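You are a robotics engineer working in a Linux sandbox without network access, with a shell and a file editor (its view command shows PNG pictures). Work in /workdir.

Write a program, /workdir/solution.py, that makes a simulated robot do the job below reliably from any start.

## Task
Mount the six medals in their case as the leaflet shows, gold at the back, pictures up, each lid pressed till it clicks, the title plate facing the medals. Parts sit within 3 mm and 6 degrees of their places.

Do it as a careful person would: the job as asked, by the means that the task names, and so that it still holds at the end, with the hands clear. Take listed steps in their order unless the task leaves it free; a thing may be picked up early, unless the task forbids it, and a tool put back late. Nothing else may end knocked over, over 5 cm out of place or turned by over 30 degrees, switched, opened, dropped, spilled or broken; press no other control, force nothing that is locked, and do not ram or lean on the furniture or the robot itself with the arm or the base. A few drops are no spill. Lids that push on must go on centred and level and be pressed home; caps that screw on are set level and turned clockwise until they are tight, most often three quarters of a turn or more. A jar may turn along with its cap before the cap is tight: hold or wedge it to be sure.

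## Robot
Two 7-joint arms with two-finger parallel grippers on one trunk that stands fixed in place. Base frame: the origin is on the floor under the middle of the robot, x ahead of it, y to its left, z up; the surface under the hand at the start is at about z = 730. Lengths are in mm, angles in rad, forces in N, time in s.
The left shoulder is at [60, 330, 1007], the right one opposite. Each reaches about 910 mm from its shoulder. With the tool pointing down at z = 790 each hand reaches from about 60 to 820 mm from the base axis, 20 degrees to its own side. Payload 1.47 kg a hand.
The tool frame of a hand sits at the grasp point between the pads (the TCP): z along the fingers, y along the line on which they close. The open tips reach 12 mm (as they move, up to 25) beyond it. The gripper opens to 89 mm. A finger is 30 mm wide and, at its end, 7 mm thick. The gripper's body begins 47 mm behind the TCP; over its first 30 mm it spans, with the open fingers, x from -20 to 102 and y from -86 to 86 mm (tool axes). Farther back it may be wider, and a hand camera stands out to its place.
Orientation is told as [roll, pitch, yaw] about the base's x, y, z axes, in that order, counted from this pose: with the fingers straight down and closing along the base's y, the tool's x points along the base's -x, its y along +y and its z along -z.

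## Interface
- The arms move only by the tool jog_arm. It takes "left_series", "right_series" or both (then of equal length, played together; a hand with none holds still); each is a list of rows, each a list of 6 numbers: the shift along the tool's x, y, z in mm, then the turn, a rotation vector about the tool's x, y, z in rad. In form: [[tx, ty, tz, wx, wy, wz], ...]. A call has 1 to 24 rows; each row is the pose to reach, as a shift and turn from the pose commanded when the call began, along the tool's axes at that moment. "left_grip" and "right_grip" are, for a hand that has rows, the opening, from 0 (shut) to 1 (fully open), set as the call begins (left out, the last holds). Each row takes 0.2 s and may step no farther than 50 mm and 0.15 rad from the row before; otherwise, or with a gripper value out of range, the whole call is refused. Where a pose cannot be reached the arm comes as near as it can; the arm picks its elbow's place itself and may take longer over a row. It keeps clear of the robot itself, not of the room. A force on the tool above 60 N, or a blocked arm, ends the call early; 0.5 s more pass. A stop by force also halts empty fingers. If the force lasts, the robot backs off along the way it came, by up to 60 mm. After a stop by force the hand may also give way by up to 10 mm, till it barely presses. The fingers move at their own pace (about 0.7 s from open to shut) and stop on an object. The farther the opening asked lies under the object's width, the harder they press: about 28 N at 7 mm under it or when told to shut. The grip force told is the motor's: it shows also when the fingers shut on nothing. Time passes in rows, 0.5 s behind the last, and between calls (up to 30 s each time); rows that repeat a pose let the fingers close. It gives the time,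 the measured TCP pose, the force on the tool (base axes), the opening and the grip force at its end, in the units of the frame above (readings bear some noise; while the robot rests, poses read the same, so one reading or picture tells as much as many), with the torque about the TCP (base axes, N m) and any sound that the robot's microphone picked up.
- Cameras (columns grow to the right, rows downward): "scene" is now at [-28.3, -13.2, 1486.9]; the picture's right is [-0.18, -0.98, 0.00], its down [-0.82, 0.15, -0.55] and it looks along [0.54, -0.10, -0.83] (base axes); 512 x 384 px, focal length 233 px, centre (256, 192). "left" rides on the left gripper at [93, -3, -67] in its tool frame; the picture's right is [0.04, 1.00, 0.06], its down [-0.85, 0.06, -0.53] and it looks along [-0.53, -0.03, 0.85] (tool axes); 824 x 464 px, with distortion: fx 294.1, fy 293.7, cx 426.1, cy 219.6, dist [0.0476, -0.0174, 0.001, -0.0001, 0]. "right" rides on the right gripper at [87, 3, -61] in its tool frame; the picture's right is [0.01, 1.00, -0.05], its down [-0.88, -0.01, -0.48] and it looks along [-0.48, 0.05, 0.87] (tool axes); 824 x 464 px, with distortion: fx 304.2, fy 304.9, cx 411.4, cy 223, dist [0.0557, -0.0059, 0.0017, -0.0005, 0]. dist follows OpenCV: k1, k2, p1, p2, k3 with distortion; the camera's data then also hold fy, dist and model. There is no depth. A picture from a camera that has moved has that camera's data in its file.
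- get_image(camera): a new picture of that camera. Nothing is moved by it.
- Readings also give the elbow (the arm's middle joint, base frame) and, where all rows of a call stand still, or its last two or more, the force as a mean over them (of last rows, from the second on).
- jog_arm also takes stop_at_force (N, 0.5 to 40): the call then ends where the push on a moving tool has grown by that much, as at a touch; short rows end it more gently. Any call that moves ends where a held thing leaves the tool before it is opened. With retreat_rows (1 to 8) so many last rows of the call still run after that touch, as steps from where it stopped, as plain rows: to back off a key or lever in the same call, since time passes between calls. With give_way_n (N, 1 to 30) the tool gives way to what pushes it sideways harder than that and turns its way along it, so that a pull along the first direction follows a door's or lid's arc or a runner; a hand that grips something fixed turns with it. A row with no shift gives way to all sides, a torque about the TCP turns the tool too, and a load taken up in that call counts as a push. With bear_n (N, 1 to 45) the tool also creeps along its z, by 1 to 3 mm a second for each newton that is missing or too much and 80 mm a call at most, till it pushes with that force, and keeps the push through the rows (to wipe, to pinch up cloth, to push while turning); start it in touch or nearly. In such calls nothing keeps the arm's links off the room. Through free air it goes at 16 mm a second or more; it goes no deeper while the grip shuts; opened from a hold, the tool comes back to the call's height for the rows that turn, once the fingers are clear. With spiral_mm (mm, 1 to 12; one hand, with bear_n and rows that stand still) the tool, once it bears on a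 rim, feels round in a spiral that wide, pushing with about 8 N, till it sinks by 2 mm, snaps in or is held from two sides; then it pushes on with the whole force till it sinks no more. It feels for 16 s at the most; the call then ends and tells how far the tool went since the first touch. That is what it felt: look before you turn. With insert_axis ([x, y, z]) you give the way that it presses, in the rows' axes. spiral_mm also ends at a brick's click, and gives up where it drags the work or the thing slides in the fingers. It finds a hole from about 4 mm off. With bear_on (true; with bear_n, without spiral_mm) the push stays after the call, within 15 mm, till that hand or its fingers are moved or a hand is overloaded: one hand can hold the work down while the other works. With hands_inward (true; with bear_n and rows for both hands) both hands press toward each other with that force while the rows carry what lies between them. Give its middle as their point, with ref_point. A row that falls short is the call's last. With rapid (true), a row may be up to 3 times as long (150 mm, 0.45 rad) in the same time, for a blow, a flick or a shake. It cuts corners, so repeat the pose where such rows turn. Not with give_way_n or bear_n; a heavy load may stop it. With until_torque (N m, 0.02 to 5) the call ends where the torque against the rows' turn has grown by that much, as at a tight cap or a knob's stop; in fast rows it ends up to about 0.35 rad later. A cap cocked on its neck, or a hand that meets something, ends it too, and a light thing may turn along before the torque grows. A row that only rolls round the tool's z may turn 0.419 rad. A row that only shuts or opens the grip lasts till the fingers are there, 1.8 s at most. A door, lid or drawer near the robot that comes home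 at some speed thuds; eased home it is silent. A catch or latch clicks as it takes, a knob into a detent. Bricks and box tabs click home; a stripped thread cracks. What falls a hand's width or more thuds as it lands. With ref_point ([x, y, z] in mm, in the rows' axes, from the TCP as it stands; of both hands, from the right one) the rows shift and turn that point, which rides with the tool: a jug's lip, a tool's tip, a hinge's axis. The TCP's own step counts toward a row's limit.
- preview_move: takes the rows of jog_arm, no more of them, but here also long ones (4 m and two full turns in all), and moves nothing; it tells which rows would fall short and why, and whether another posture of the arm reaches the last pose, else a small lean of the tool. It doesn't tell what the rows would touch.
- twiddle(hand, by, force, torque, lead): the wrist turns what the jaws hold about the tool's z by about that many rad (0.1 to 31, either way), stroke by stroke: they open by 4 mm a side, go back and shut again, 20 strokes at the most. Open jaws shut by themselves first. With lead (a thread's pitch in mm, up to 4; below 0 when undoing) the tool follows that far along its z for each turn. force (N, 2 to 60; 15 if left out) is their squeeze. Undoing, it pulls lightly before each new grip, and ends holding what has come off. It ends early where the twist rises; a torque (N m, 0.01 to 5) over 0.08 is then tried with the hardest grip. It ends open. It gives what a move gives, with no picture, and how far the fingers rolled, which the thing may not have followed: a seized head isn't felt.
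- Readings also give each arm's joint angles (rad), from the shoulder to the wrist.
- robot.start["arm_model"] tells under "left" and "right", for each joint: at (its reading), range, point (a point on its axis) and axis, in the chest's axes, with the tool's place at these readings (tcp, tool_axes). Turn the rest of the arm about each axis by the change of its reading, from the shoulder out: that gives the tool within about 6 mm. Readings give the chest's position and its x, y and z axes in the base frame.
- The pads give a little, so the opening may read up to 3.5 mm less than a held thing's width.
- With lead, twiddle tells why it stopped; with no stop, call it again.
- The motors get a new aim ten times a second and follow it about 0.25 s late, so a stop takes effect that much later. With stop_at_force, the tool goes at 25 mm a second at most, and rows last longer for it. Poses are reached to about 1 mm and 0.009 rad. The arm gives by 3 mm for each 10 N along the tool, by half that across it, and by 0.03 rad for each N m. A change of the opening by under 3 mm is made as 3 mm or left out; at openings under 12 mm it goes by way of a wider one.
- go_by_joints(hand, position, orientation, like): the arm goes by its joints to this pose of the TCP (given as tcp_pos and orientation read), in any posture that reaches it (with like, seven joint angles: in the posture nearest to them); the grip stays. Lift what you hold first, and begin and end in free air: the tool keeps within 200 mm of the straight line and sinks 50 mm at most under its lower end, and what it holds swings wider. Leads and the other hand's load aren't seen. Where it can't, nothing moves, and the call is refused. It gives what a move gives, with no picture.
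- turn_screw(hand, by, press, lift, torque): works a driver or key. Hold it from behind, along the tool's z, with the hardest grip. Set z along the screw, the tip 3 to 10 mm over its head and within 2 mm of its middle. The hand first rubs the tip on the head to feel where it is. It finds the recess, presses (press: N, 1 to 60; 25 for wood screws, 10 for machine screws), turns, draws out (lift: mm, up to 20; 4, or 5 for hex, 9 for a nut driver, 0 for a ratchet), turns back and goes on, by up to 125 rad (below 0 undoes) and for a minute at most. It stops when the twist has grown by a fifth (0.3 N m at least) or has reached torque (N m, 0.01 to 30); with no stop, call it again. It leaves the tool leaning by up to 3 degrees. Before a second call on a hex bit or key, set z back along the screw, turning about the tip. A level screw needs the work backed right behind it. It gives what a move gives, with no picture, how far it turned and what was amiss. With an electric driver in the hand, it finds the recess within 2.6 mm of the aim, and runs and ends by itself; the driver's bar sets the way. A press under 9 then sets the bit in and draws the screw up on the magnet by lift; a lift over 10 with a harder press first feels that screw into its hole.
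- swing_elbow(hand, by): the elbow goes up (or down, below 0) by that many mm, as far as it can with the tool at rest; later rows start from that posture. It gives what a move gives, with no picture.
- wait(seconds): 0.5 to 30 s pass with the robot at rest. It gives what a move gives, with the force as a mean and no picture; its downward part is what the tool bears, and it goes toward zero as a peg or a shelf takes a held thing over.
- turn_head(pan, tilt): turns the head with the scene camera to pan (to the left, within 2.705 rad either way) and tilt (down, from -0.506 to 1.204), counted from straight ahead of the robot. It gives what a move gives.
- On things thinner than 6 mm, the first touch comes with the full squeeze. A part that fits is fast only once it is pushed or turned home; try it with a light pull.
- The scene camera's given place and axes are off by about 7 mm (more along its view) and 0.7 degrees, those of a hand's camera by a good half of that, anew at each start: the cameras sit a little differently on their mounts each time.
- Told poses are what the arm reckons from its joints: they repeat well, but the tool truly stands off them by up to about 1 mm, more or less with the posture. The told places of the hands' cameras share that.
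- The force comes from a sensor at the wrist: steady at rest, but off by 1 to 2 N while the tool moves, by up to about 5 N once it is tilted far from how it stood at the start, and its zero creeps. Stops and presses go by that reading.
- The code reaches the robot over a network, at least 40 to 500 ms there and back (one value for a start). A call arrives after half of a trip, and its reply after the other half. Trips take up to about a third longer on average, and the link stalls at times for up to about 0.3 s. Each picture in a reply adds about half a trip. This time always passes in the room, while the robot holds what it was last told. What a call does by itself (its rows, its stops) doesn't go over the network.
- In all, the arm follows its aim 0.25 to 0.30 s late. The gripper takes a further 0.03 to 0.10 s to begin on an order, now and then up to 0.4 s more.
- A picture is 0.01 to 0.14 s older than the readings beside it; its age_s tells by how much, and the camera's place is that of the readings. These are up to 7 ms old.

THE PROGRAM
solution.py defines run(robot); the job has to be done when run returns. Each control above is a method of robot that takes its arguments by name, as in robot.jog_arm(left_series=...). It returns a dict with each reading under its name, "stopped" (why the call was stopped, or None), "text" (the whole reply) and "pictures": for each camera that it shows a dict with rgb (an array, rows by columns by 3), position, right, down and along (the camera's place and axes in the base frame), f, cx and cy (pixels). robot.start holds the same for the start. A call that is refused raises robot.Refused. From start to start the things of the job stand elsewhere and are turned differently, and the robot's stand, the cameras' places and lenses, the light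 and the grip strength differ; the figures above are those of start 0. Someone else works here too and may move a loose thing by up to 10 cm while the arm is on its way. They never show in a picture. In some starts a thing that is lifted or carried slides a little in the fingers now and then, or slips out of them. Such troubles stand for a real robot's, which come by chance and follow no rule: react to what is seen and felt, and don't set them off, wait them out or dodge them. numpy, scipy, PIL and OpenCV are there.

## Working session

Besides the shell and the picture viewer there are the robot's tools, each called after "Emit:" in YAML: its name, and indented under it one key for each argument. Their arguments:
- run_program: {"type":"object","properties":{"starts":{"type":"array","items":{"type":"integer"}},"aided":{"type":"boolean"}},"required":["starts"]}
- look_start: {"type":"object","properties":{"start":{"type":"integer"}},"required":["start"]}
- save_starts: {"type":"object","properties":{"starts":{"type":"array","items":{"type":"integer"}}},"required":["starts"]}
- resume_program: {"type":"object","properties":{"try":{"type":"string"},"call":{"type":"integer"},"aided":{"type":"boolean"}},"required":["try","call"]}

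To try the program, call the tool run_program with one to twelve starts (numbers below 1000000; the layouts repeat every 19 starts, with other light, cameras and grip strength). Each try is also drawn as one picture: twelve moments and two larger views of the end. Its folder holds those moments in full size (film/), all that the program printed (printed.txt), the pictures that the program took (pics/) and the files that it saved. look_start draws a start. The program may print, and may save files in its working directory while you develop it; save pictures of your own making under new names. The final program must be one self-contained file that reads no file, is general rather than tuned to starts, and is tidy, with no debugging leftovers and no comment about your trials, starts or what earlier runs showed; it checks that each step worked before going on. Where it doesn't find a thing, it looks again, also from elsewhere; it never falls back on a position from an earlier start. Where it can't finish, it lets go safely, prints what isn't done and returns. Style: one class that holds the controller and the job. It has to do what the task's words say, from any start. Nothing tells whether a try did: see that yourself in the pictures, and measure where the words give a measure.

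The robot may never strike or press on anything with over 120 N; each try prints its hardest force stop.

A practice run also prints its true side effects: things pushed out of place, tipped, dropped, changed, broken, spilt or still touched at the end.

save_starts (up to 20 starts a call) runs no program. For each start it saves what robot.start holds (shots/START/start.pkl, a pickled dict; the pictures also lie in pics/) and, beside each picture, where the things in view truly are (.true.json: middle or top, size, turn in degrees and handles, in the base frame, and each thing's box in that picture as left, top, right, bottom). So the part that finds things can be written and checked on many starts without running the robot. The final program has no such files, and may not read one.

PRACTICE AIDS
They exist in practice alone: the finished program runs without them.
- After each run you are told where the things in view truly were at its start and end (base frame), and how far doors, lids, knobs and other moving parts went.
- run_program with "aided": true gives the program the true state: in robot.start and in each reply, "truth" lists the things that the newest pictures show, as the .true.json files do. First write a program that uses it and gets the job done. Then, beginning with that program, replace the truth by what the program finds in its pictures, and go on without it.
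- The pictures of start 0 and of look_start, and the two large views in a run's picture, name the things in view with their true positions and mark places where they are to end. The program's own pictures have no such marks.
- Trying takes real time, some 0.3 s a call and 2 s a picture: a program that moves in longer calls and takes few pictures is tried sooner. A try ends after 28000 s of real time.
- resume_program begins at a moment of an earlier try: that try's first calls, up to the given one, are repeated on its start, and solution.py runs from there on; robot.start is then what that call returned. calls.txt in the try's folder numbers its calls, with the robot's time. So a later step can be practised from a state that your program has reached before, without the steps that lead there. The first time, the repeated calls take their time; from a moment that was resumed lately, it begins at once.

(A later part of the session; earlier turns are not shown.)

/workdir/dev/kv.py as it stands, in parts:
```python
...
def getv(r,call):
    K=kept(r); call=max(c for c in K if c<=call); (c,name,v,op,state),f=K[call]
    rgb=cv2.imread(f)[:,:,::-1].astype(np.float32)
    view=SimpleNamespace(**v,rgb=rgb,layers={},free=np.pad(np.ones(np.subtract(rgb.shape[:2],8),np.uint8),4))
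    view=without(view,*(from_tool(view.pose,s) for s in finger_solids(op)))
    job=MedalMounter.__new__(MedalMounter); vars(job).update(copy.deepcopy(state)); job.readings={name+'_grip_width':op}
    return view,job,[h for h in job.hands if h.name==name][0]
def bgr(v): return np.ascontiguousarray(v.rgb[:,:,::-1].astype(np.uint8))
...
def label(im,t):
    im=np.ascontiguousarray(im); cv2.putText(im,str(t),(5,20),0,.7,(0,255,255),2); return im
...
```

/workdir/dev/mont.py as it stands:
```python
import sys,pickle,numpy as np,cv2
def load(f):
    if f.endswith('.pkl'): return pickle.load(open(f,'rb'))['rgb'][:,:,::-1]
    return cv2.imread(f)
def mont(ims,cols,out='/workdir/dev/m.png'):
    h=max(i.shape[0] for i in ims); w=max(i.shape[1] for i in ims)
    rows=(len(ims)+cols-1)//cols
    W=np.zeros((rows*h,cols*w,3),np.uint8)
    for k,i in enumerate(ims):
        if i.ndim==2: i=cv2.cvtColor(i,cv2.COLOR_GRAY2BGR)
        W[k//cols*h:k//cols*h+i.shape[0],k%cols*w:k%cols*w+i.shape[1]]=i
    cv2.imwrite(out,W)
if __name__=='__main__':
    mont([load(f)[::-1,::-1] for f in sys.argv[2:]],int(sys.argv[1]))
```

Emit:
run_program:
  starts: [0,2,3,4,5,6,8,9,10,11,14,18]
  aided: true

```text
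start 0: the program ran to its end; ended at 88 s after 48 calls; force stops 0; side effects: none; picture: runs/009_start0/film.png
truly, at the start (base frame, mm): large capsule middle [467.0, -360.0, 748.0], turned 175.0 degrees; large gold medal middle [406.0, 135.0, 753.0], turned -58.0 degrees; large capsule middle [590.0, 24.0, 748.0], turned 124.0 degrees; large silver medal middle [373.0, -416.0, 753.0], turned -72.0 degrees; medium capsule middle [610.0, -523.0, 748.0], turned -28.0 degrees; medium gold medal middle [380.0, -339.0, 753.0], turned 81.0 degrees; medium capsule middle [475.0, -438.0, 748.0], turned 34.0 degrees; medium silver medal middle [402.0, 54.0, 753.0], turned -79.0 degrees; small capsule middle [608.0, 236.0, 748.0], turned -68.0 degrees; small gold medal middle [372.0, -501.0, 753.0], turned 63.0 degrees; small capsule middle [457.0, -511.0, 748.0], turned 78.0 degrees; small silver medal middle [409.0, 215.0, 753.0], turned 74.0 degrees; title plate middle [337.0, -153.0, 759.0], turned 69.0 degrees; large capsule lid middle [557.0, -447.0, 746.0], turned -101.0 degrees; large capsule lid middle [473.0, 170.0, 746.0], turned -120.0 degrees; medium capsule lid middle [639.0, 182.0, 746.0], turned 161.0 degrees
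truly, at the end (base frame, mm): large capsule middle [467.0, -360.0, 748.0], turned 175.0 degrees; large gold medal middle [406.0, 135.0, 753.0], turned -58.0 degrees; large capsule middle [590.0, 24.0, 748.0], turned 124.0 degrees; large silver medal middle [373.0, -416.0, 753.0], turned -72.0 degrees; medium capsule middle [610.0, -523.0, 748.0], turned -28.0 degrees; medium gold medal middle [380.0, -339.0, 753.0], turned 81.0 degrees; medium capsule middle [475.0, -438.0, 748.0], turned 34.0 degrees; medium silver medal middle [402.0, 54.0, 753.0], turned -79.0 degrees; small capsule middle [608.0, 236.0, 748.0], turned -68.0 degrees; small gold medal middle [372.0, -501.0, 753.0], turned 63.0 degrees; small capsule middle [457.0, -511.0, 748.0], turned 78.0 degrees; small silver medal middle [409.0, 215.0, 753.0], turned 74.0 degrees; title plate middle [337.0, -153.0, 759.0], turned 69.0 degrees; large capsule lid middle [557.0, -447.0, 746.0], turned -101.0 degrees; large capsule lid middle [473.0, 170.0, 746.0], turned -120.0 degrees; medium capsule lid middle [639.0, 182.0, 746.0], turned 161.0 degrees
line 1367, in run
    try: MedalMounter(_Proxy(robot)).run()
         ~~~~~~~~~~~~~~~~~~~~~~~~~~~~~~~^^
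  File "solution.py", line 1311, in run
    self.calibrate(hand)
    ~~~~~~~~~~~~~~^^^^^^
  File "solution.py", line 840, in calibrate
    error, case, misfit = sighted(view, tip_height(view.pose * [1, 1, 1, 1, 0, 0], self.opening(hand)))
                          ~~~~~~~^^^^^^^^^^^^^^^^^^^^^^^^^^^^^^^^^^^^^^^^^^^^^^^^^^^^^^^^^^^^^^^^^^^^^^
  File "solution.py", line 825, in sighted
    raise RuntimeError("the case was not where it had been")
RuntimeError: the case was not where it had been

calls 48 sim 87.8 real 85 cpu 8 {'get_image': 19.5, 'go_by_joints': 7.6, 'turn_head': 0.9, 'jog_arm': 49.3}

start 2: the program ran to its end; ended at 41 s after 22 calls; force stops 0; side effects: none; picture: runs/009_start2/film.png
truly, at the start (base frame, mm): large capsule middle [518.0, 301.0, 744.0], turned 46.0 degrees; large gold medal middle [386.0, 371.0, 749.0], turned -75.0 degrees; large capsule middle [628.0, 333.0, 744.0], turned 50.0 degrees; large silver medal middle [420.0, -161.0, 749.0], turned 59.0 degrees; medium capsule middle [616.0, 523.0, 744.0], turned -179.0 degrees; medium gold medal middle [393.0, 284.0, 749.0], turned -114.0 degrees; medium capsule middle [322.0, 438.0, 744.0], turned -176.0 degrees; medium silver medal middle [422.0, -84.0, 749.0], turned 71.0 degrees; small capsule middle [509.0, -290.0, 744.0], turned -108.0 degrees; small gold medal middle [377.0, 445.0, 749.0], turned 97.0 degrees; small capsule middle [646.0, -97.0, 744.0], turned -5.0 degrees; small silver medal middle [433.0, -239.0, 749.0], turned -93.0 degrees; title plate middle [377.0, 101.0, 755.0], turned 94.0 degrees; large capsule lid middle [611.0, -175.0, 742.0], turned -5.0 degrees; large capsule lid middle [483.0, -64.0, 742.0], turned -21.0 degrees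; medium capsule lid middle [617.0, -240.0, 742.0], turned -127.0 degrees
truly, at the end (base frame, mm): large capsule middle [518.0, 301.0, 744.0], turned 46.0 degrees; large gold medal middle [386.0, 371.0, 749.0], turned -75.0 degrees; large capsule middle [628.0, 333.0, 744.0], turned 50.0 degrees; large silver medal middle [420.0, -161.0, 749.0], turned 59.0 degrees; medium capsule middle [616.0, 523.0, 744.0], turned -179.0 degrees; medium gold medal middle [393.0, 284.0, 749.0], turned -114.0 degrees; medium capsule middle [322.0, 438.0, 744.0], turned -176.0 degrees; medium silver medal middle [422.0, -84.0, 749.0], turned 71.0 degrees; small capsule middle [509.0, -290.0, 744.0], turned -108.0 degrees; small gold medal middle [377.0, 445.0, 749.0], turned 97.0 degrees; small capsule middle [646.0, -97.0, 744.0], turned -5.0 degrees; small silver medal middle [433.0, -239.0, 749.0], turned -93.0 degrees; title plate middle [377.0, 101.0, 755.0], turned 94.0 degrees; large capsule lid middle [611.0, -175.0, 742.0], turned -5.0 degrees; large capsule lid middle [483.0, -64.0, 742.0], turned -21.0 degrees; medium capsule lid middle [617.0, -240.0, 742.0], turned -127.0 degrees
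line 1367, in run
    try: MedalMounter(_Proxy(robot)).run()
         ~~~~~~~~~~~~~~~~~~~~~~~~~~~~~~~^^
  File "solution.py", line 1311, in run
    self.calibrate(hand)
    ~~~~~~~~~~~~~~^^^^^^
  File "solution.py", line 840, in calibrate
    error, case, misfit = sighted(view, tip_height(view.pose * [1, 1, 1, 1, 0, 0], self.opening(hand)))
                          ~~~~~~~^^^^^^^^^^^^^^^^^^^^^^^^^^^^^^^^^^^^^^^^^^^^^^^^^^^^^^^^^^^^^^^^^^^^^^
  File "solution.py", line 825, in sighted
    raise RuntimeError("the case was not where it had been")
RuntimeError: the case was not where it had been

calls 22 sim 40.6 real 37 cpu 3 {'get_image': 9.6, 'go_by_joints': 5.3, 'turn_head': 0.8, 'jog_arm': 19.6}

start 3: the program ran to its end; ended at 1056 s after 614 calls; force stops 0; side effects: medal board is still touched; picture: runs/009_start3/film.png
truly, at the start (base frame, mm): large capsule middle [403.0, 164.0, 738.0], turned 43.0 degrees; large gold medal middle [457.0, 284.0, 742.0], turned -126.0 degrees; large capsule middle [512.0, 386.0, 738.0], turned 178.0 degrees; large silver medal middle [441.0, -244.0, 742.0], turned 124.0 degrees; medium capsule middle [411.0, 356.0, 738.0], turned -58.0 degrees; medium gold medal middle [448.0, -174.0, 742.0], turned 80.0 degrees; medium capsule middle [488.0, -339.0, 738.0], turned -105.0 degrees; medium silver medal middle [453.0, 204.0, 742.0], turned -75.0 degrees; small capsule middle [451.0, -389.0, 738.0], turned 36.0 degrees; small gold medal middle [460.0, 366.0, 742.0], turned -87.0 degrees; small capsule middle [649.0, 396.0, 738.0], turned 38.0 degrees; small silver medal middle [441.0, -330.0, 742.0], turned -65.0 degrees; title plate middle [407.0, 41.0, 748.0], turned 83.0 degrees; large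 capsule lid middle [635.0, -275.0, 735.0], turned -129.0 degrees; large capsule lid middle [522.0, -182.0, 735.0], turned -81.0 degrees; medium capsule lid middle [636.0, -344.0, 735.0], turned 177.0 degrees
truly, at the end (base frame, mm): large capsule middle [590.0, 85.0, 750.0], turned 43.0 degrees; large gold medal middle [590.0, 84.0, 752.0], turned -92.0 degrees; large capsule middle [520.0, 88.0, 750.0], turned 151.0 degrees; large silver medal middle [519.0, 87.0, 752.0], turned -93.0 degrees; medium capsule middle [516.0, 11.0, 750.0], turned -82.0 degrees; medium gold medal middle [588.0, 9.0, 752.0], turned -92.0 degrees; medium capsule middle [588.0, 8.0, 750.0], turned 46.0 degrees; medium silver medal middle [516.0, 11.0, 752.0], turned -90.0 degrees; small capsule middle [585.0, -62.0, 750.0], turned 61.0 degrees; small gold medal middle [584.0, -63.0, 752.0], turned -91.0 degrees; small capsule middle [514.0, -61.0, 750.0], turned 11.0 degrees; small silver medal middle [514.0, -61.0, 752.0], turned -92.0 degrees; title plate middle [407.0, 41.0, 748.0], turned 83.0 degrees; large capsule lid middle [520.0, 88.0, 755.0], turned -95.0 degrees; large capsule lid middle [590.0, 85.0, 755.0], turned -82.0 degrees; medium capsule lid middle [588.0, 8.0, 755.0], turned -110.0 degrees
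lid: stopped in row 5 (left hand): the force on the tool changed by as much as was asked; the commanded p; looking again
lid: stopped in row 5 (right hand): the force on the tool changed by as much as was asked; the commanded ; looking again
lid: stopped in row 6 (right hand): the force on the tool changed by as much as was asked; the commanded ; looking again
^
  File "solution.py", line 1284, in mount_plate
    self.pick_plate(hand, held, plate)
    ~~~~~~~~~~~~~~~^^^^^^^^^^^^^^^^^^^
  File "solution.py", line 1261, in pick_plate
    self.move(hand, held.source, stop_at_force=4.0, opening=18.0)
    ~~~~~~~~~^^^^^^^^^^^^^^^^^^^^^^^^^^^^^^^^^^^^^^^^^^^^^^^^^^^^
  File "solution.py", line 722, in move
    raise RuntimeError(self.readings["stopped"] or "a pose was out of reach")
RuntimeError: stopped in row 3 (left hand): the force on the tool changed by as much as was asked; the commanded pose now lies on the row's line, as far along as the tool got

calls 614 sim 1055.9 real 1234 cpu 34 {'get_image': 140.9, 'go_by_joints': 18.7, 'turn_head': 0.8, 'jog_arm': 1041.0}

start 4: the program ran to its end; ended at 83 s after 48 calls; force stops 0; side effects: none; picture: runs/009_start4/film.png
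truly, at the start (base frame, mm): large capsule middle [470.0, 333.0, 753.0], turned -152.0 degrees; large gold medal middle [556.0, -172.0, 757.0], turned -94.0 degrees; large capsule middle [676.0, 358.0, 753.0], turned -21.0 degrees; large silver medal middle [514.0, 375.0, 757.0], turned 95.0 degrees; medium capsule middle [755.0, 324.0, 753.0], turned 7.0 degrees; medium gold medal middle [549.0, -90.0, 757.0], turned -98.0 degrees; medium capsule middle [629.0, 274.0, 753.0], turned -31.0 degrees; medium silver medal middle [521.0, 299.0, 757.0], turned -71.0 degrees; small capsule middle [641.0, 496.0, 753.0], turned 100.0 degrees; small gold medal middle [555.0, -252.0, 757.0], turned -88.0 degrees; small capsule middle [461.0, 475.0, 753.0], turned 163.0 degrees; small silver medal middle [508.0, 457.0, 757.0], turned 93.0 degrees; title plate middle [516.0, 105.0, 764.0], turned 89.0 degrees; large capsule lid middle [760.0, -98.0, 751.0], turned 68.0 degrees; large capsule lid middle [635.0, -96.0, 751.0], turned 26.0 degrees; medium capsule lid middle [762.0, -247.0, 751.0], turned -131.0 degrees
truly, at the end (base frame, mm): large capsule middle [470.0, 333.0, 753.0], turned -152.0 degrees; large gold medal middle [556.0, -172.0, 757.0], turned -94.0 degrees; large capsule middle [676.0, 358.0, 753.0], turned -21.0 degrees; large silver medal middle [514.0, 375.0, 757.0], turned 95.0 degrees; medium capsule middle [755.0, 324.0, 753.0], turned 7.0 degrees; medium gold medal middle [549.0, -90.0, 757.0], turned -98.0 degrees; medium capsule middle [629.0, 274.0, 753.0], turned -31.0 degrees; medium silver medal middle [521.0, 299.0, 757.0], turned -71.0 degrees; small capsule middle [641.0, 496.0, 753.0], turned 100.0 degrees; small gold medal middle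 [555.0, -252.0, 757.0], turned -88.0 degrees; small capsule middle [461.0, 475.0, 753.0], turned 163.0 degrees; small silver medal middle [508.0, 457.0, 757.0], turned 93.0 degrees; title plate middle [516.0, 106.0, 764.0], turned 89.0 degrees; large capsule lid middle [760.0, -98.0, 751.0], turned 68.0 degrees; large capsule lid middle [635.0, -96.0, 751.0], turned 26.0 degrees; medium capsule lid middle [762.0, -247.0, 751.0], turned -131.0 degrees
line 1367, in run
    try: MedalMounter(_Proxy(robot)).run()
         ~~~~~~~~~~~~~~~~~~~~~~~~~~~~~~~^^
  File "solution.py", line 1311, in run
    self.calibrate(hand)
    ~~~~~~~~~~~~~~^^^^^^
  File "solution.py", line 840, in calibrate
    error, case, misfit = sighted(view, tip_height(view.pose * [1, 1, 1, 1, 0, 0], self.opening(hand)))
                          ~~~~~~~^^^^^^^^^^^^^^^^^^^^^^^^^^^^^^^^^^^^^^^^^^^^^^^^^^^^^^^^^^^^^^^^^^^^^^
  File "solution.py", line 825, in sighted
    raise RuntimeError("the case was not where it had been")
RuntimeError: the case was not where it had been

calls 48 sim 82.8 real 85 cpu 9 {'get_image': 21.4, 'go_by_joints': 8.4, 'turn_head': 0.7, 'jog_arm': 45.9}

start 5: the program ran to its end; ended at 1187 s after 652 calls; force stops 0; side effects: none; picture: runs/009_start5/film.png
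truly, at the start (base frame, mm): large capsule middle [409.0, 243.0, 740.0], turned 10.0 degrees; large gold medal middle [457.0, -294.0, 745.0], turned -119.0 degrees; large capsule middle [426.0, 356.0, 740.0], turned 172.0 degrees; large silver medal middle [476.0, 251.0, 745.0], turned -97.0 degrees; medium capsule middle [699.0, 125.0, 740.0], turned -16.0 degrees; medium gold medal middle [461.0, -212.0, 745.0], turned 90.0 degrees; medium capsule middle [516.0, -328.0, 740.0], turned 15.0 degrees; medium silver medal middle [476.0, 167.0, 745.0], turned 68.0 degrees; small capsule middle [647.0, 367.0, 740.0], turned -27.0 degrees; small gold medal middle [448.0, -370.0, 745.0], turned -102.0 degrees; small capsule middle [413.0, 136.0, 740.0], turned -95.0 degrees; small silver medal middle [482.0, 328.0, 745.0], turned 116.0 degrees; title plate middle [452.0, -21.0, 751.0], turned 88.0 degrees; large capsule lid middle [703.0, -301.0, 738.0], turned -98.0 degrees; large capsule lid middle [518.0, -211.0, 738.0], turned -57.0 degrees; medium capsule lid middle [579.0, -377.0, 738.0], turned -44.0 degrees
truly, at the end (base frame, mm): large capsule middle [608.0, 45.0, 753.0], turned 3.0 degrees; large gold medal middle [608.0, 45.0, 755.0], turned -94.0 degrees; large capsule middle [536.0, 48.0, 753.0], turned 146.0 degrees; large silver medal middle [536.0, 48.0, 755.0], turned -89.0 degrees; medium capsule middle [533.0, -29.0, 753.0], turned -47.0 degrees; medium gold medal middle [604.0, -34.0, 755.0], turned -93.0 degrees; medium capsule middle [604.0, -33.0, 753.0], turned 31.0 degrees; medium silver medal middle [533.0, -28.0, 755.0], turned -92.0 degrees; small capsule middle [530.0, -100.0, 753.0], turned -53.0 degrees; small gold medal middle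 [601.0, -103.0, 755.0], turned -94.0 degrees; small capsule middle [601.0, -104.0, 753.0], turned -97.0 degrees; small silver medal middle [530.0, -101.0, 755.0], turned -94.0 degrees; title plate middle [471.0, -22.0, 736.0], turned 88.0 degrees; large capsule lid middle [536.0, 48.0, 758.0], turned -75.0 degrees; large capsule lid middle [608.0, 45.0, 758.0], turned -56.0 degrees; medium capsule lid middle [533.0, -29.0, 758.0], turned 32.0 degrees
gold: the fingers did not get hold of the part; looking again
gold: stopped in row 2 (right hand): the force on the tool changed by as much as was asked; the commanded ; looking again
lid: stopped in row 6 (right hand): the force on the tool changed by as much as was asked; the commanded ; looking again
lid: stopped in row 6 (right hand): the force on the tool changed by as much as was asked; the commanded ; looking again
lid: stopped in row 6 (right hand): the force on the tool changed by as much as was asked; the commanded ; looking again
Traceback (most recent call last):
  File "solution.py", line 1367, in run
    try: MedalMounter(_Proxy(robot)).run()
         ~~~~~~~~~~~~~~~~~~~~~~~~~~~~~~~^^
  File "solution.py", line 1317, in run
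    self.mount_plate()
    ~~~~~~~~~~~~~~~~^^
  File "solution.py", line 1284, in mount_plate
    self.pick_plate(hand, held, plate)
    ~~~~~~~~~~~~~~~^^^^^^^^^^^^^^^^^^^
  File "solution.py", line 1266, in pick_plate
    raise RuntimeError("the fingers did not get hold of the title plate")
RuntimeError: the fingers did not get hold of the title plate

calls 652 sim 1186.9 real 1297 cpu 40 {'get_image': 143.4, 'go_by_joints': 19.3, 'turn_head': 0.8, 'jog_arm': 1094.6}

start 6: the program ran to its end; ended at 1162 s after 661 calls; force stops 0; side effects: seal press was pushed out of place; picture: runs/009_start6/film.png
truly, at the start (base frame, mm): large capsule middle [437.0, 168.0, 756.0], turned 60.0 degrees; large gold medal middle [510.0, -262.0, 760.0], turned -95.0 degrees; large capsule middle [772.0, 353.0, 751.0], turned 132.0 degrees; large silver medal middle [508.0, 271.0, 760.0], turned -72.0 degrees; medium capsule middle [647.0, 334.0, 756.0], turned 65.0 degrees; medium gold medal middle [500.0, -181.0, 760.0], turned -111.0 degrees; medium capsule middle [438.0, 248.0, 756.0], turned -85.0 degrees; medium silver medal middle [503.0, 192.0, 760.0], turned -114.0 degrees; small capsule middle [557.0, 212.0, 756.0], turned 69.0 degrees; small gold medal middle [502.0, -341.0, 760.0], turned 76.0 degrees; small capsule middle [687.0, -185.0, 756.0], turned 165.0 degrees; small silver medal middle [511.0, 347.0, 760.0], turned 75.0 degrees; title plate middle [462.0, 27.0, 767.0], turned 93.0 degrees; large capsule lid middle [666.0, -252.0, 754.0], turned 170.0 degrees; large capsule lid middle [616.0, -206.0, 754.0], turned 102.0 degrees; medium capsule lid middle [684.0, -330.0, 754.0], turned -165.0 degrees
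truly, at the end (base frame, mm): large capsule middle [644.0, 75.0, 768.0], turned 58.0 degrees; large gold medal middle [644.0, 75.0, 770.0], turned -90.0 degrees; large capsule middle [572.0, 76.0, 768.0], turned 118.0 degrees; large silver medal middle [572.0, 75.0, 770.0], turned -89.0 degrees; medium capsule middle [643.0, -1.0, 768.0], turned 46.0 degrees; medium gold medal middle [643.0, -2.0, 770.0], turned -90.0 degrees; medium capsule middle [572.0, -1.0, 768.0], turned -93.0 degrees; medium silver medal middle [571.0, 0.0, 770.0], turned -91.0 degrees; small capsule middle [572.0, -71.0, 768.0], turned 63.0 degrees; small gold medal middle [643.0, -71.0, 770.0], turned -91.0 degrees; small capsule middle [643.0, -71.0, 768.0], turned 174.0 degrees; small silver medal middle [571.0, -71.0, 770.0], turned -89.0 degrees; title plate middle [693.0, 2.0, 784.0], turned -90.0 degrees; large capsule lid middle [644.0, 75.0, 773.0], turned 179.0 degrees; large capsule lid middle [572.0, 76.0, 773.0], turned 177.0 degrees; medium capsule lid middle [643.0, -1.0, 773.0], turned -91.0 degrees
truly, parts that move: library seal press lever turns from 0 (shut) to 26 (open) degrees: -0 at the start, -0 to -0 on the way, -0 at the end; library seal press seal die slides from 0 (shut) to 16 (open) mm: -0 at the start, -0 to -0 on the way, -0 at the end; desk right top drawer slides from 0 (shut) to 360 (open) mm: 0 at the start, 0 to 0 on the way, 0 at the end
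capsule: stopped in row 3 (left hand): the held thing left the tool; the commanded pose is now the measured o; looking again
lid: stopped in row 3 (right hand): the force on the tool changed by as much as was asked; the commanded ; looking again
lid: stopped in row 4 (right hand): the force on the tool changed by as much as was asked; the commanded ; looking again
lid: stopped in row 4 (right hand): the force on the tool changed by as much as was asked; the commanded ; looking again
calls 661 sim 1161.9 real 1347 cpu 39 {'get_image': 140.8, 'go_by_joints': 30.3, 'turn_head': 0.8, 'jog_arm': 1137.5}

start 8: the program ran to its end; ended at 33 s after 19 calls; force stops 0; side effects: none; picture: runs/009_start8/film.png
truly, at the start (base frame, mm): large capsule middle [780.0, 84.0, 746.0], turned 12.0 degrees; large gold medal middle [538.0, -352.0, 750.0], turned 100.0 degrees; large capsule middle [512.0, 103.0, 746.0], turned 68.0 degrees; large silver medal middle [586.0, 184.0, 750.0], turned 107.0 degrees; medium capsule middle [611.0, -379.0, 746.0], turned 137.0 degrees; medium gold medal middle [574.0, 100.0, 750.0], turned -73.0 degrees; medium capsule middle [816.0, 169.0, 746.0], turned 84.0 degrees; medium silver medal middle [548.0, -272.0, 750.0], turned -73.0 degrees; small capsule middle [739.0, -288.0, 746.0], turned 111.0 degrees; small gold medal middle [530.0, -421.0, 750.0], turned 77.0 degrees; small capsule middle [606.0, -482.0, 746.0], turned 71.0 degrees; small silver medal middle [590.0, 264.0, 750.0], turned -108.0 degrees; title plate middle [534.0, -80.0, 757.0], turned 85.0 degrees; large capsule lid middle [691.0, -355.0, 744.0], turned 9.0 degrees; large capsule lid middle [629.0, -267.0, 744.0], turned 174.0 degrees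; medium capsule lid middle [759.0, -447.0, 744.0], turned 80.0 degrees
truly, at the end (base frame, mm): large capsule middle [780.0, 84.0, 746.0], turned 12.0 degrees; large gold medal middle [538.0, -352.0, 750.0], turned 100.0 degrees; large capsule middle [512.0, 103.0, 746.0], turned 68.0 degrees; large silver medal middle [586.0, 184.0, 750.0], turned 107.0 degrees; medium capsule middle [611.0, -379.0, 746.0], turned 137.0 degrees; medium gold medal middle [574.0, 100.0, 750.0], turned -73.0 degrees; medium capsule middle [816.0, 169.0, 746.0], turned 84.0 degrees; medium silver medal middle [548.0, -272.0, 750.0], turned -73.0 degrees; small capsule middle [739.0, -288.0, 746.0], turned 111.0 degrees; small gold medal middle [530.0, -421.0, 750.0], turned 77.0 degrees; small capsule middle [606.0, -482.0, 746.0], turned 71.0 degrees; title plate middle [534.0, -80.0, 757.0], turned 85.0 degrees; large capsule lid middle [691.0, -355.0, 744.0], turned 9.0 degrees; large capsule lid middle [629.0, -267.0, 744.0], turned 174.0 degrees; medium capsule lid middle [759.0, -447.0, 744.0], turned 80.0 degrees; medium capsule lid middle [687.0, 172.0, 744.0], turned -38.0 degrees
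~~~~~~~~~~~~~~~~^^
  File "solution.py", line 1311, in run
    self.calibrate(hand)
    ~~~~~~~~~~~~~~^^^^^^
  File "solution.py", line 835, in calibrate
    self.travel(hand, pose_for(spot + 14 * UP, hold_point(70.0, 0, 0), case[3]))
    ~~~~~~~~~~~^^^^^^^^^^^^^^^^^^^^^^^^^^^^^^^^^^^^^^^^^^^^^^^^^^^^^^^^^^^^^^^^^
  File "solution.py", line 756, in travel
    self.move(hand, *way, goal, **options)
    ~~~~~~~~~^^^^^^^^^^^^^^^^^^^^^^^^^^^^^
  File "solution.py", line 722, in move
    raise RuntimeError(self.readings["stopped"] or "a pose was out of reach")
RuntimeError: a pose was out of reach

calls 19 sim 33.0 real 31 cpu 3 {'get_image': 6.7, 'go_by_joints': 5.8, 'turn_head': 0.9, 'jog_arm': 15.2}

start 9: the program ran to its end; ended at 1259 s after 688 calls; force stops 0; side effects: none; picture: runs/009_start9/film.png
truly, at the start (base frame, mm): large capsule middle [774.0, 363.0, 753.0], turned 10.0 degrees; large gold medal middle [545.0, 220.0, 758.0], turned -101.0 degrees; large capsule middle [691.0, -249.0, 753.0], turned -77.0 degrees; large silver medal middle [612.0, -325.0, 758.0], turned 75.0 degrees; medium capsule middle [484.0, 327.0, 753.0], turned -10.0 degrees; medium gold medal middle [561.0, 139.0, 758.0], turned 102.0 degrees; medium capsule middle [489.0, 160.0, 753.0], turned 60.0 degrees; medium silver medal middle [603.0, -240.0, 758.0], turned 110.0 degrees; small capsule middle [756.0, -440.0, 753.0], turned -77.0 degrees; small gold medal middle [535.0, 306.0, 758.0], turned 98.0 degrees; small capsule middle [650.0, 212.0, 753.0], turned -81.0 degrees; small silver medal middle [617.0, -409.0, 758.0], turned 85.0 degrees; title plate middle [564.0, -34.0, 765.0], turned 101.0 degrees; large capsule lid middle [800.0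, -321.0, 751.0], turned 164.0 degrees; large capsule lid middle [612.0, 282.0, 751.0], turned 131.0 degrees; medium capsule lid middle [857.0, -375.0, 751.0], turned -9.0 degrees
truly, at the end (base frame, mm): large capsule middle [711.0, 42.0, 766.0], turned -5.0 degrees; large gold medal middle [711.0, 41.0, 769.0], turned -82.0 degrees; large capsule middle [638.0, 33.0, 766.0], turned -58.0 degrees; large silver medal middle [639.0, 33.0, 769.0], turned -82.0 degrees; medium capsule middle [721.0, -38.0, 766.0], turned -21.0 degrees; medium gold medal middle [582.0, 127.0, 749.0], turned 119.0 degrees; medium capsule middle [647.0, -46.0, 766.0], turned 61.0 degrees; medium silver medal middle [648.0, -46.0, 769.0], turned -84.0 degrees; small capsule middle [730.0, -112.0, 766.0], turned -51.0 degrees; small capsule middle [655.0, -120.0, 766.0], turned -81.0 degrees; small silver medal middle [655.0, -120.0, 769.0], turned -79.0 degrees; title plate middle [564.0, -34.0, 765.0], turned 101.0 degrees; large capsule lid middle [638.0, 33.0, 772.0], turned -171.0 degrees; large capsule lid middle [711.0, 42.0, 772.0], turned 123.0 degrees; medium capsule lid middle [647.0, -46.0, 772.0], turned 52.0 degrees; small capsule lid middle [776.0, 129.0, 751.0], turned 21.0 degrees
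gold: a pose was out of reach; looking again
gold: stopped in row 5 (right hand): the force on the tool changed by as much as was asked; the commanded ; looking again
gold: stopped in row 5 (right hand): the force on the tool changed by as much as was asked; the commanded ; looking again
gold: stopped in row 5 (left hand): the force on the tool changed by as much as was asked; the commanded p; looking again
gold: the fingers did not come down beside the part; looking again
lid: stopped in row 6 (right hand): the force on the tool changed by as much as was asked; the commanded ; looking again
lid: stopped in row 5 (right hand): the force on the tool changed by as much as was asked; the commanded ; looking again
Traceback (most recent call last):
  File "solution.py", line 1367, in run
    try: MedalMounter(_Proxy(robot)).run()
         ~~~~~~~~~~~~~~~~~~~~~~~~~~~~~~~^^
  File "solution.py", line 1317, in run
    self.mount_plate()
    ~~~~~~~~~~~~~~~~^^
  File "solution.py", line 1283, in mount_plate
    hand, held, lean = self.plan_plate(plate)
                       ~~~~~~~~~~~~~~~^^^^^^^
  File "solution.py", line 1250, in plan_plate
    raise RuntimeError("no hand reaches both the title plate and the slot")
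RuntimeError: no hand reaches both the title plate and the slot

calls 688 sim 1258.9 real 1385 cpu 50 {'get_image': 165.1, 'go_by_joints': 45.0, 'turn_head': 0.9, 'jog_arm': 1126.2, 'swing_elbow': 1.1}

start 10: the program ran to its end; ended at 1144 s after 683 calls; force stops 0; side effects: none; picture: runs/009_start10/film.png
truly, at the start (base frame, mm): large capsule middle [660.0, -133.0, 743.0], turned 59.0 degrees; large gold medal middle [534.0, -216.0, 747.0], turned 68.0 degrees; large capsule middle [471.0, 462.0, 743.0], turned 136.0 degrees; large silver medal middle [536.0, 321.0, 747.0], turned 71.0 degrees; medium capsule middle [574.0, 362.0, 743.0], turned 122.0 degrees; medium gold medal middle [527.0, -137.0, 747.0], turned 94.0 degrees; medium capsule middle [683.0, 395.0, 743.0], turned 24.0 degrees; medium silver medal middle [536.0, 238.0, 747.0], turned 62.0 degrees; small capsule middle [651.0, -341.0, 743.0], turned 36.0 degrees; small gold medal middle [527.0, -293.0, 747.0], turned -95.0 degrees; small capsule middle [478.0, 270.0, 743.0], turned 133.0 degrees; small silver medal middle [534.0, 396.0, 747.0], turned -97.0 degrees; title plate middle [485.0, 76.0, 753.0], turned 72.0 degrees; large capsule lid middle [734.0, -228.0, 740.0], turned -130.0 degrees; large capsule lid middle [676.0, 270.0, 740.0], turned -91.0 degrees; medium capsule lid middle [775.0, -315.0, 740.0], turned 153.0 degrees
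truly, at the end (base frame, mm): large capsule middle [597.0, 126.0, 755.0], turned 58.0 degrees; large gold medal middle [628.0, -88.0, 738.0], turned -110.0 degrees; large capsule middle [668.0, 125.0, 755.0], turned 72.0 degrees; large silver medal middle [597.0, 126.0, 757.0], turned -90.0 degrees; medium capsule middle [668.0, 49.0, 755.0], turned -61.0 degrees; medium gold medal middle [526.0, -150.0, 744.0], turned 87.0 degrees; medium capsule middle [597.0, 49.0, 755.0], turned -1.0 degrees; medium silver medal middle [597.0, 49.0, 757.0], turned -89.0 degrees; small capsule middle [596.0, -21.0, 755.0], turned 56.0 degrees; small gold medal middle [579.0, -208.0, 738.0], turned -96.0 degrees; small capsule middle [666.0, -22.0, 755.0], turned 123.0 degrees; small silver medal middle [596.0, -21.0, 757.0], turned -90.0 degrees; title plate middle [717.0, 53.0, 771.0], turned -90.0 degrees; large capsule lid middle [734.0, -228.0, 740.0], turned -130.0 degrees; large capsule lid middle [597.0, 126.0, 760.0], turned -103.0 degrees; medium capsule lid middle [597.0, 49.0, 760.0], turned 174.0 degrees
capsule: the part did not go into its seat; looking again
gold: stopped in row 4 (right hand): the held thing left the tool; the commanded pose is now the measured ; looking again
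gold: stopped in row 5 (left hand): the held thing left the tool; the commanded pose is now the measured o; looking again
gold: stopped in row 6 (right hand): the held thing left the tool; the commanded pose is now the measured ; looking again
lid: stopped in row 6 (left hand): the force on the tool changed by as much as was asked; the commanded p; looking again
lid: stopped in row 6 (right hand): the force on the tool changed by as much as was asked; the commanded ; looking again
calls 683 sim 1143.6 real 1304 cpu 61 {'get_image': 143.6, 'go_by_joints': 39.7, 'turn_head': 0.8, 'jog_arm': 1060.1, 'swing_elbow': 1.0}

start 11: the program ran to its end; ended at 39 s after 22 calls; force stops 0; side effects: none; picture: runs/009_start11/film.png
truly, at the start (base frame, mm): large capsule middle [653.0, 321.0, 743.0], turned 107.0 degrees; large gold medal middle [536.0, -289.0, 747.0], turned 102.0 degrees; large capsule middle [450.0, 162.0, 740.0], turned 12.0 degrees; large silver medal middle [528.0, 280.0, 747.0], turned -113.0 degrees; medium capsule middle [713.0, 357.0, 743.0], turned -41.0 degrees; medium gold medal middle [530.0, 200.0, 747.0], turned -70.0 degrees; medium capsule middle [490.0, 328.0, 743.0], turned -117.0 degrees; medium silver medal middle [537.0, -203.0, 747.0], turned -112.0 degrees; small capsule middle [684.0, 161.0, 743.0], turned -52.0 degrees; small gold medal middle [532.0, -370.0, 747.0], turned 80.0 degrees; small capsule middle [477.0, 234.0, 743.0], turned 61.0 degrees; small silver medal middle [530.0, 364.0, 747.0], turned 87.0 degrees; title plate middle [485.0, -18.0, 754.0], turned 91.0 degrees; large capsule lid middle [790.0, -261.0, 741.0], turned 90.0 degrees; large capsule lid middle [632.0, -182.0, 741.0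], turned 44.0 degrees; medium capsule lid middle [716.0, -375.0, 741.0], turned -86.0 degrees
truly, at the end (base frame, mm): large capsule middle [653.0, 321.0, 743.0], turned 107.0 degrees; large gold medal middle [536.0, -289.0, 747.0], turned 102.0 degrees; large capsule middle [450.0, 162.0, 740.0], turned 12.0 degrees; large silver medal middle [528.0, 280.0, 747.0], turned -113.0 degrees; medium capsule middle [713.0, 357.0, 743.0], turned -41.0 degrees; medium gold medal middle [530.0, 200.0, 747.0], turned -70.0 degrees; medium capsule middle [490.0, 328.0, 743.0], turned -117.0 degrees; medium silver medal middle [537.0, -203.0, 747.0], turned -112.0 degrees; small capsule middle [684.0, 161.0, 743.0], turned -52.0 degrees; small gold medal middle [532.0, -370.0, 747.0], turned 80.0 degrees; small capsule middle [477.0, 234.0, 743.0], turned 61.0 degrees; small silver medal middle [530.0, 364.0, 747.0], turned 87.0 degrees; title plate middle [485.0, -18.0, 754.0], turned 91.0 degrees; large capsule lid middle [790.0, -261.0, 741.0], turned 90.0 degrees; large capsule lid middle [632.0, -182.0, 741.0], turned 44.0 degrees; medium capsule lid middle [716.0, -375.0, 741.0], turned -86.0 degrees
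line 1367, in run
    try: MedalMounter(_Proxy(robot)).run()
         ~~~~~~~~~~~~~~~~~~~~~~~~~~~~~~~^^
  File "solution.py", line 1311, in run
    self.calibrate(hand)
    ~~~~~~~~~~~~~~^^^^^^
  File "solution.py", line 840, in calibrate
    error, case, misfit = sighted(view, tip_height(view.pose * [1, 1, 1, 1, 0, 0], self.opening(hand)))
                          ~~~~~~~^^^^^^^^^^^^^^^^^^^^^^^^^^^^^^^^^^^^^^^^^^^^^^^^^^^^^^^^^^^^^^^^^^^^^^
  File "solution.py", line 825, in sighted
    raise RuntimeError("the case was not where it had been")
RuntimeError: the case was not where it had been

calls 22 sim 38.9 real 37 cpu 3 {'get_image': 8.4, 'go_by_joints': 6.2, 'turn_head': 0.7, 'jog_arm': 19.0}

start 14: the program ran to its end; ended at 42 s after 22 calls; force stops 0; side effects: none; picture: runs/009_start14/film.png
truly, at the start (base frame, mm): large capsule middle [592.0, 338.0, 756.0], turned 101.0 degrees; large gold medal middle [583.0, -284.0, 761.0], turned -85.0 degrees; large capsule middle [783.0, -293.0, 756.0], turned 92.0 degrees; large silver medal middle [524.0, 261.0, 761.0], turned 68.0 degrees; medium capsule middle [453.0, 301.0, 756.0], turned -51.0 degrees; medium gold medal middle [573.0, -200.0, 761.0], turned -87.0 degrees; medium capsule middle [447.0, 172.0, 752.0], turned -74.0 degrees; medium silver medal middle [532.0, 177.0, 761.0], turned -97.0 degrees; small capsule middle [719.0, -369.0, 756.0], turned -120.0 degrees; small gold medal middle [596.0, -369.0, 761.0], turned 81.0 degrees; small capsule middle [749.0, 390.0, 756.0], turned -77.0 degrees; small silver medal middle [508.0, 341.0, 761.0], turned 116.0 degrees; title plate middle [511.0, -29.0, 767.0], turned 106.0 degrees; large capsule lid middle [601.0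, 223.0, 754.0], turned 87.0 degrees; large capsule lid middle [682.0, -215.0, 754.0], turned 171.0 degrees; medium capsule lid middle [845.0, -341.0, 754.0], turned 34.0 degrees
truly, at the end (base frame, mm): large capsule middle [592.0, 338.0, 756.0], turned 101.0 degrees; large gold medal middle [583.0, -284.0, 761.0], turned -85.0 degrees; large capsule middle [783.0, -293.0, 756.0], turned 92.0 degrees; large silver medal middle [524.0, 261.0, 761.0], turned 68.0 degrees; medium capsule middle [453.0, 301.0, 756.0], turned -51.0 degrees; medium gold medal middle [573.0, -200.0, 761.0], turned -87.0 degrees; medium capsule middle [447.0, 172.0, 752.0], turned -74.0 degrees; medium silver medal middle [532.0, 177.0, 761.0], turned -97.0 degrees; small capsule middle [719.0, -369.0, 756.0], turned -120.0 degrees; small gold medal middle [596.0, -369.0, 761.0], turned 81.0 degrees; small capsule middle [749.0, 390.0, 756.0], turned -77.0 degrees; title plate middle [511.0, -29.0, 767.0], turned 106.0 degrees; large capsule lid middle [601.0, 223.0, 754.0], turned 87.0 degrees; large capsule lid middle [682.0, -215.0, 754.0], turned 171.0 degrees; medium capsule lid middle [694.0, -286.0, 754.0], turned -179.0 degrees; small capsule lid middle [661.0, 357.0, 754.0], turned 1.0 degrees
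line 1367, in run
    try: MedalMounter(_Proxy(robot)).run()
         ~~~~~~~~~~~~~~~~~~~~~~~~~~~~~~~^^
  File "solution.py", line 1311, in run
    self.calibrate(hand)
    ~~~~~~~~~~~~~~^^^^^^
  File "solution.py", line 840, in calibrate
    error, case, misfit = sighted(view, tip_height(view.pose * [1, 1, 1, 1, 0, 0], self.opening(hand)))
                          ~~~~~~~^^^^^^^^^^^^^^^^^^^^^^^^^^^^^^^^^^^^^^^^^^^^^^^^^^^^^^^^^^^^^^^^^^^^^^
  File "solution.py", line 825, in sighted
    raise RuntimeError("the case was not where it had been")
RuntimeError: the case was not where it had been

calls 22 sim 42.4 real 38 cpu 3 {'get_image': 8.7, 'go_by_joints': 6.9, 'turn_head': 1.0, 'jog_arm': 19.8}

start 18: the program ran to its end; ended at 37 s after 22 calls; force stops 0; side effects: none; picture: runs/009_start18/film.png
truly, at the start (base frame, mm): large capsule middle [630.0, 170.0, 746.0], turned -53.0 degrees; large gold medal middle [475.0, -281.0, 750.0], turned -62.0 degrees; large capsule middle [655.0, -239.0, 746.0], turned -127.0 degrees; large silver medal middle [470.0, 256.0, 750.0], turned -89.0 degrees; medium capsule middle [702.0, -366.0, 746.0], turned 43.0 degrees; medium gold medal middle [474.0, -199.0, 750.0], turned -106.0 degrees; medium capsule middle [707.0, 355.0, 746.0], turned 87.0 degrees; medium silver medal middle [466.0, 172.0, 750.0], turned -92.0 degrees; small capsule middle [380.0, 374.0, 734.0], turned 53.0 degrees; small gold medal middle [474.0, 331.0, 750.0], turned -107.0 degrees; small capsule middle [667.0, -180.0, 746.0], turned -169.0 degrees; small silver medal middle [468.0, -360.0, 750.0], turned -110.0 degrees; title plate middle [442.0, -15.0, 756.0], turned 90.0 degrees; large capsule lid middle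 [411.0, 134.0, 744.0], turned 142.0 degrees; large capsule lid middle [527.0, -233.0, 744.0], turned 103.0 degrees; medium capsule lid middle [701.0, 285.0, 744.0], turned 91.0 degrees
truly, at the end (base frame, mm): large capsule middle [630.0, 170.0, 746.0], turned -53.0 degrees; large gold medal middle [475.0, -281.0, 750.0], turned -62.0 degrees; large capsule middle [655.0, -239.0, 746.0], turned -127.0 degrees; large silver medal middle [470.0, 256.0, 750.0], turned -89.0 degrees; medium capsule middle [702.0, -366.0, 746.0], turned 43.0 degrees; medium gold medal middle [474.0, -199.0, 750.0], turned -106.0 degrees; medium capsule middle [707.0, 355.0, 746.0], turned 87.0 degrees; medium silver medal middle [466.0, 172.0, 750.0], turned -92.0 degrees; small capsule middle [380.0, 374.0, 734.0], turned 53.0 degrees; small gold medal middle [474.0, 331.0, 750.0], turned -107.0 degrees; small capsule middle [667.0, -180.0, 746.0], turned -169.0 degrees; small silver medal middle [468.0, -360.0, 750.0], turned -110.0 degrees; title plate middle [442.0, -15.0, 756.0], turned 90.0 degrees; large capsule lid middle [411.0, 134.0, 744.0], turned 142.0 degrees; large capsule lid middle [527.0, -233.0, 744.0], turned 103.0 degrees; medium capsule lid middle [701.0, 285.0, 744.0], turned 91.0 degrees
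line 1367, in run
    try: MedalMounter(_Proxy(robot)).run()
         ~~~~~~~~~~~~~~~~~~~~~~~~~~~~~~~^^
  File "solution.py", line 1311, in run
    self.calibrate(hand)
    ~~~~~~~~~~~~~~^^^^^^
  File "solution.py", line 840, in calibrate
    error, case, misfit = sighted(view, tip_height(view.pose * [1, 1, 1, 1, 0, 0], self.opening(hand)))
                          ~~~~~~~^^^^^^^^^^^^^^^^^^^^^^^^^^^^^^^^^^^^^^^^^^^^^^^^^^^^^^^^^^^^^^^^^^^^^^
  File "solution.py", line 825, in sighted
    raise RuntimeError("the case was not where it had been")
RuntimeError: the case was not where it had been

calls 22 sim 37.3 real 33 cpu 2 {'get_image': 6.5, 'go_by_joints': 5.9, 'turn_head': 0.8, 'jog_arm': 17.8}
```

```bash
cd /workdir; for s in 0 2 4 11 14 18 3 5 6 9 10; do echo -n "$s: "; grep -E "sighting" runs/009_start$s/log.txt | awk '{printf "%s ", $NF}'; echo; done; grep -h calibrated runs/009*/log.txt | cut -c1-150; cd dev; python3 - <<'E'
from kv import *
ims=[]
for s,c in ((0,48),(2,22),(4,48),(11,22)):
    v,j,h=getv(f'009_start{s}',c); ims.append(label(bgr(v)[::-1,::-1],s))
mont(ims,2)
E
```

```text
0: 0.88 0.98 0.98 0.97 0.92 0.98 0.96 0.89 0.98 0.95 0.95 0.98 0.98 0.41 
2: 0.80 0.94 0.95 0.94 0.93 0.92 0.44 
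4: 0.87 0.96 0.97 0.92 0.92 0.96 0.89 0.86 0.96 0.97 0.96 0.97 0.97 0.44 
11: 0.85 0.98 0.98 0.93 0.97 0.94 0.45 
14: 0.90 0.97 0.97 0.94 0.96 0.96 0.54 
18: 0.89 0.98 0.98 0.94 0.97 0.96 0.43 
3: 0.83 0.92 0.93 0.87 0.94 0.92 0.93 0.88 0.98 0.93 0.94 0.94 0.96 0.96 
5: 0.85 0.98 0.93 0.95 0.92 0.93 0.92 0.88 0.96 0.97 0.96 0.95 0.96 0.94 
6: 0.89 0.98 0.98 0.97 0.89 0.98 0.96 0.87 0.98 0.90 0.94 0.95 0.98 0.95 
9: 0.89 0.95 0.96 0.92 0.95 0.96 0.85 0.88 0.95 0.96 0.93 0.94 0.96 0.84 
10: 0.86 0.97 0.94 0.88 0.94 0.95 0.89 0.86 0.98 0.89 0.94 0.96 0.97 0.95 
  22 calibrated left [0.73 -3.27 -3.82 0.003 -0.009 -0.000] [504.83 -149.76 758.87 -0.057 0.993 0.001 0.002] 0.11
  22 calibrated left [2.91 0.25 -3.07 0.001 -0.001 -0.002] [643.00 52.20 753.27 -0.006 0.965 0.001 0.001] 0.10
  48 calibrated right [-1.47 0.23 1.56 -0.005 0.005 -0.001] [643.20 52.31 752.91 -0.007 0.965 -0.000 0.001] 0.13
  22 calibrated left [-2.67 -2.62 5.70 -0.001 -0.001 -0.006] [563.85 14.51 747.78 -0.030 0.967 0.002 0.001] 0.13
  48 calibrated right [-2.60 -1.58 5.52 -0.007 0.008 -0.004] [562.65 13.46 747.51 -0.030 0.965 0.000 0.001] 0.11
  22 calibrated left [0.43 -1.74 -8.44 -0.000 0.006 0.002] [647.18 112.08 764.08 0.068 1.003 0.001 0.000] 0.11
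  22 calibrated left [1.47 -2.30 -0.10 -0.009 -0.003 -0.006] [580.01 -27.26 751.27 -0.044 0.975 0.001 -0.000] 0.11
  48 calibrated right [1.76 -3.07 -5.83 -0.005 0.005 -0.001] [580.73 -28.04 751.46 -0.045 0.974 -0.003 -0.001] 0.16
  22 calibrated left [-0.20 -1.83 -4.89 0.005 0.005 -0.003] [618.03 1.58 767.78 -0.008 0.963 0.000 -0.003] 0.10
  48 calibrated right [0.82 -0.30 1.50 -0.001 -0.003 -0.007] [617.84 2.49 766.29 -0.004 0.963 -0.000 -0.001] 0.08
  22 calibrated left [-3.05 -0.68 -5.46 0.003 0.007 -0.004] [695.45 -37.05 764.88 0.117 1.006 -0.001 0.000] 0.13
  48 calibrated right [5.52 4.00 -6.79 -0.004 -0.005 0.000] [695.06 -37.14 765.42 0.114 1.006 0.001 0.001] 0.19
```

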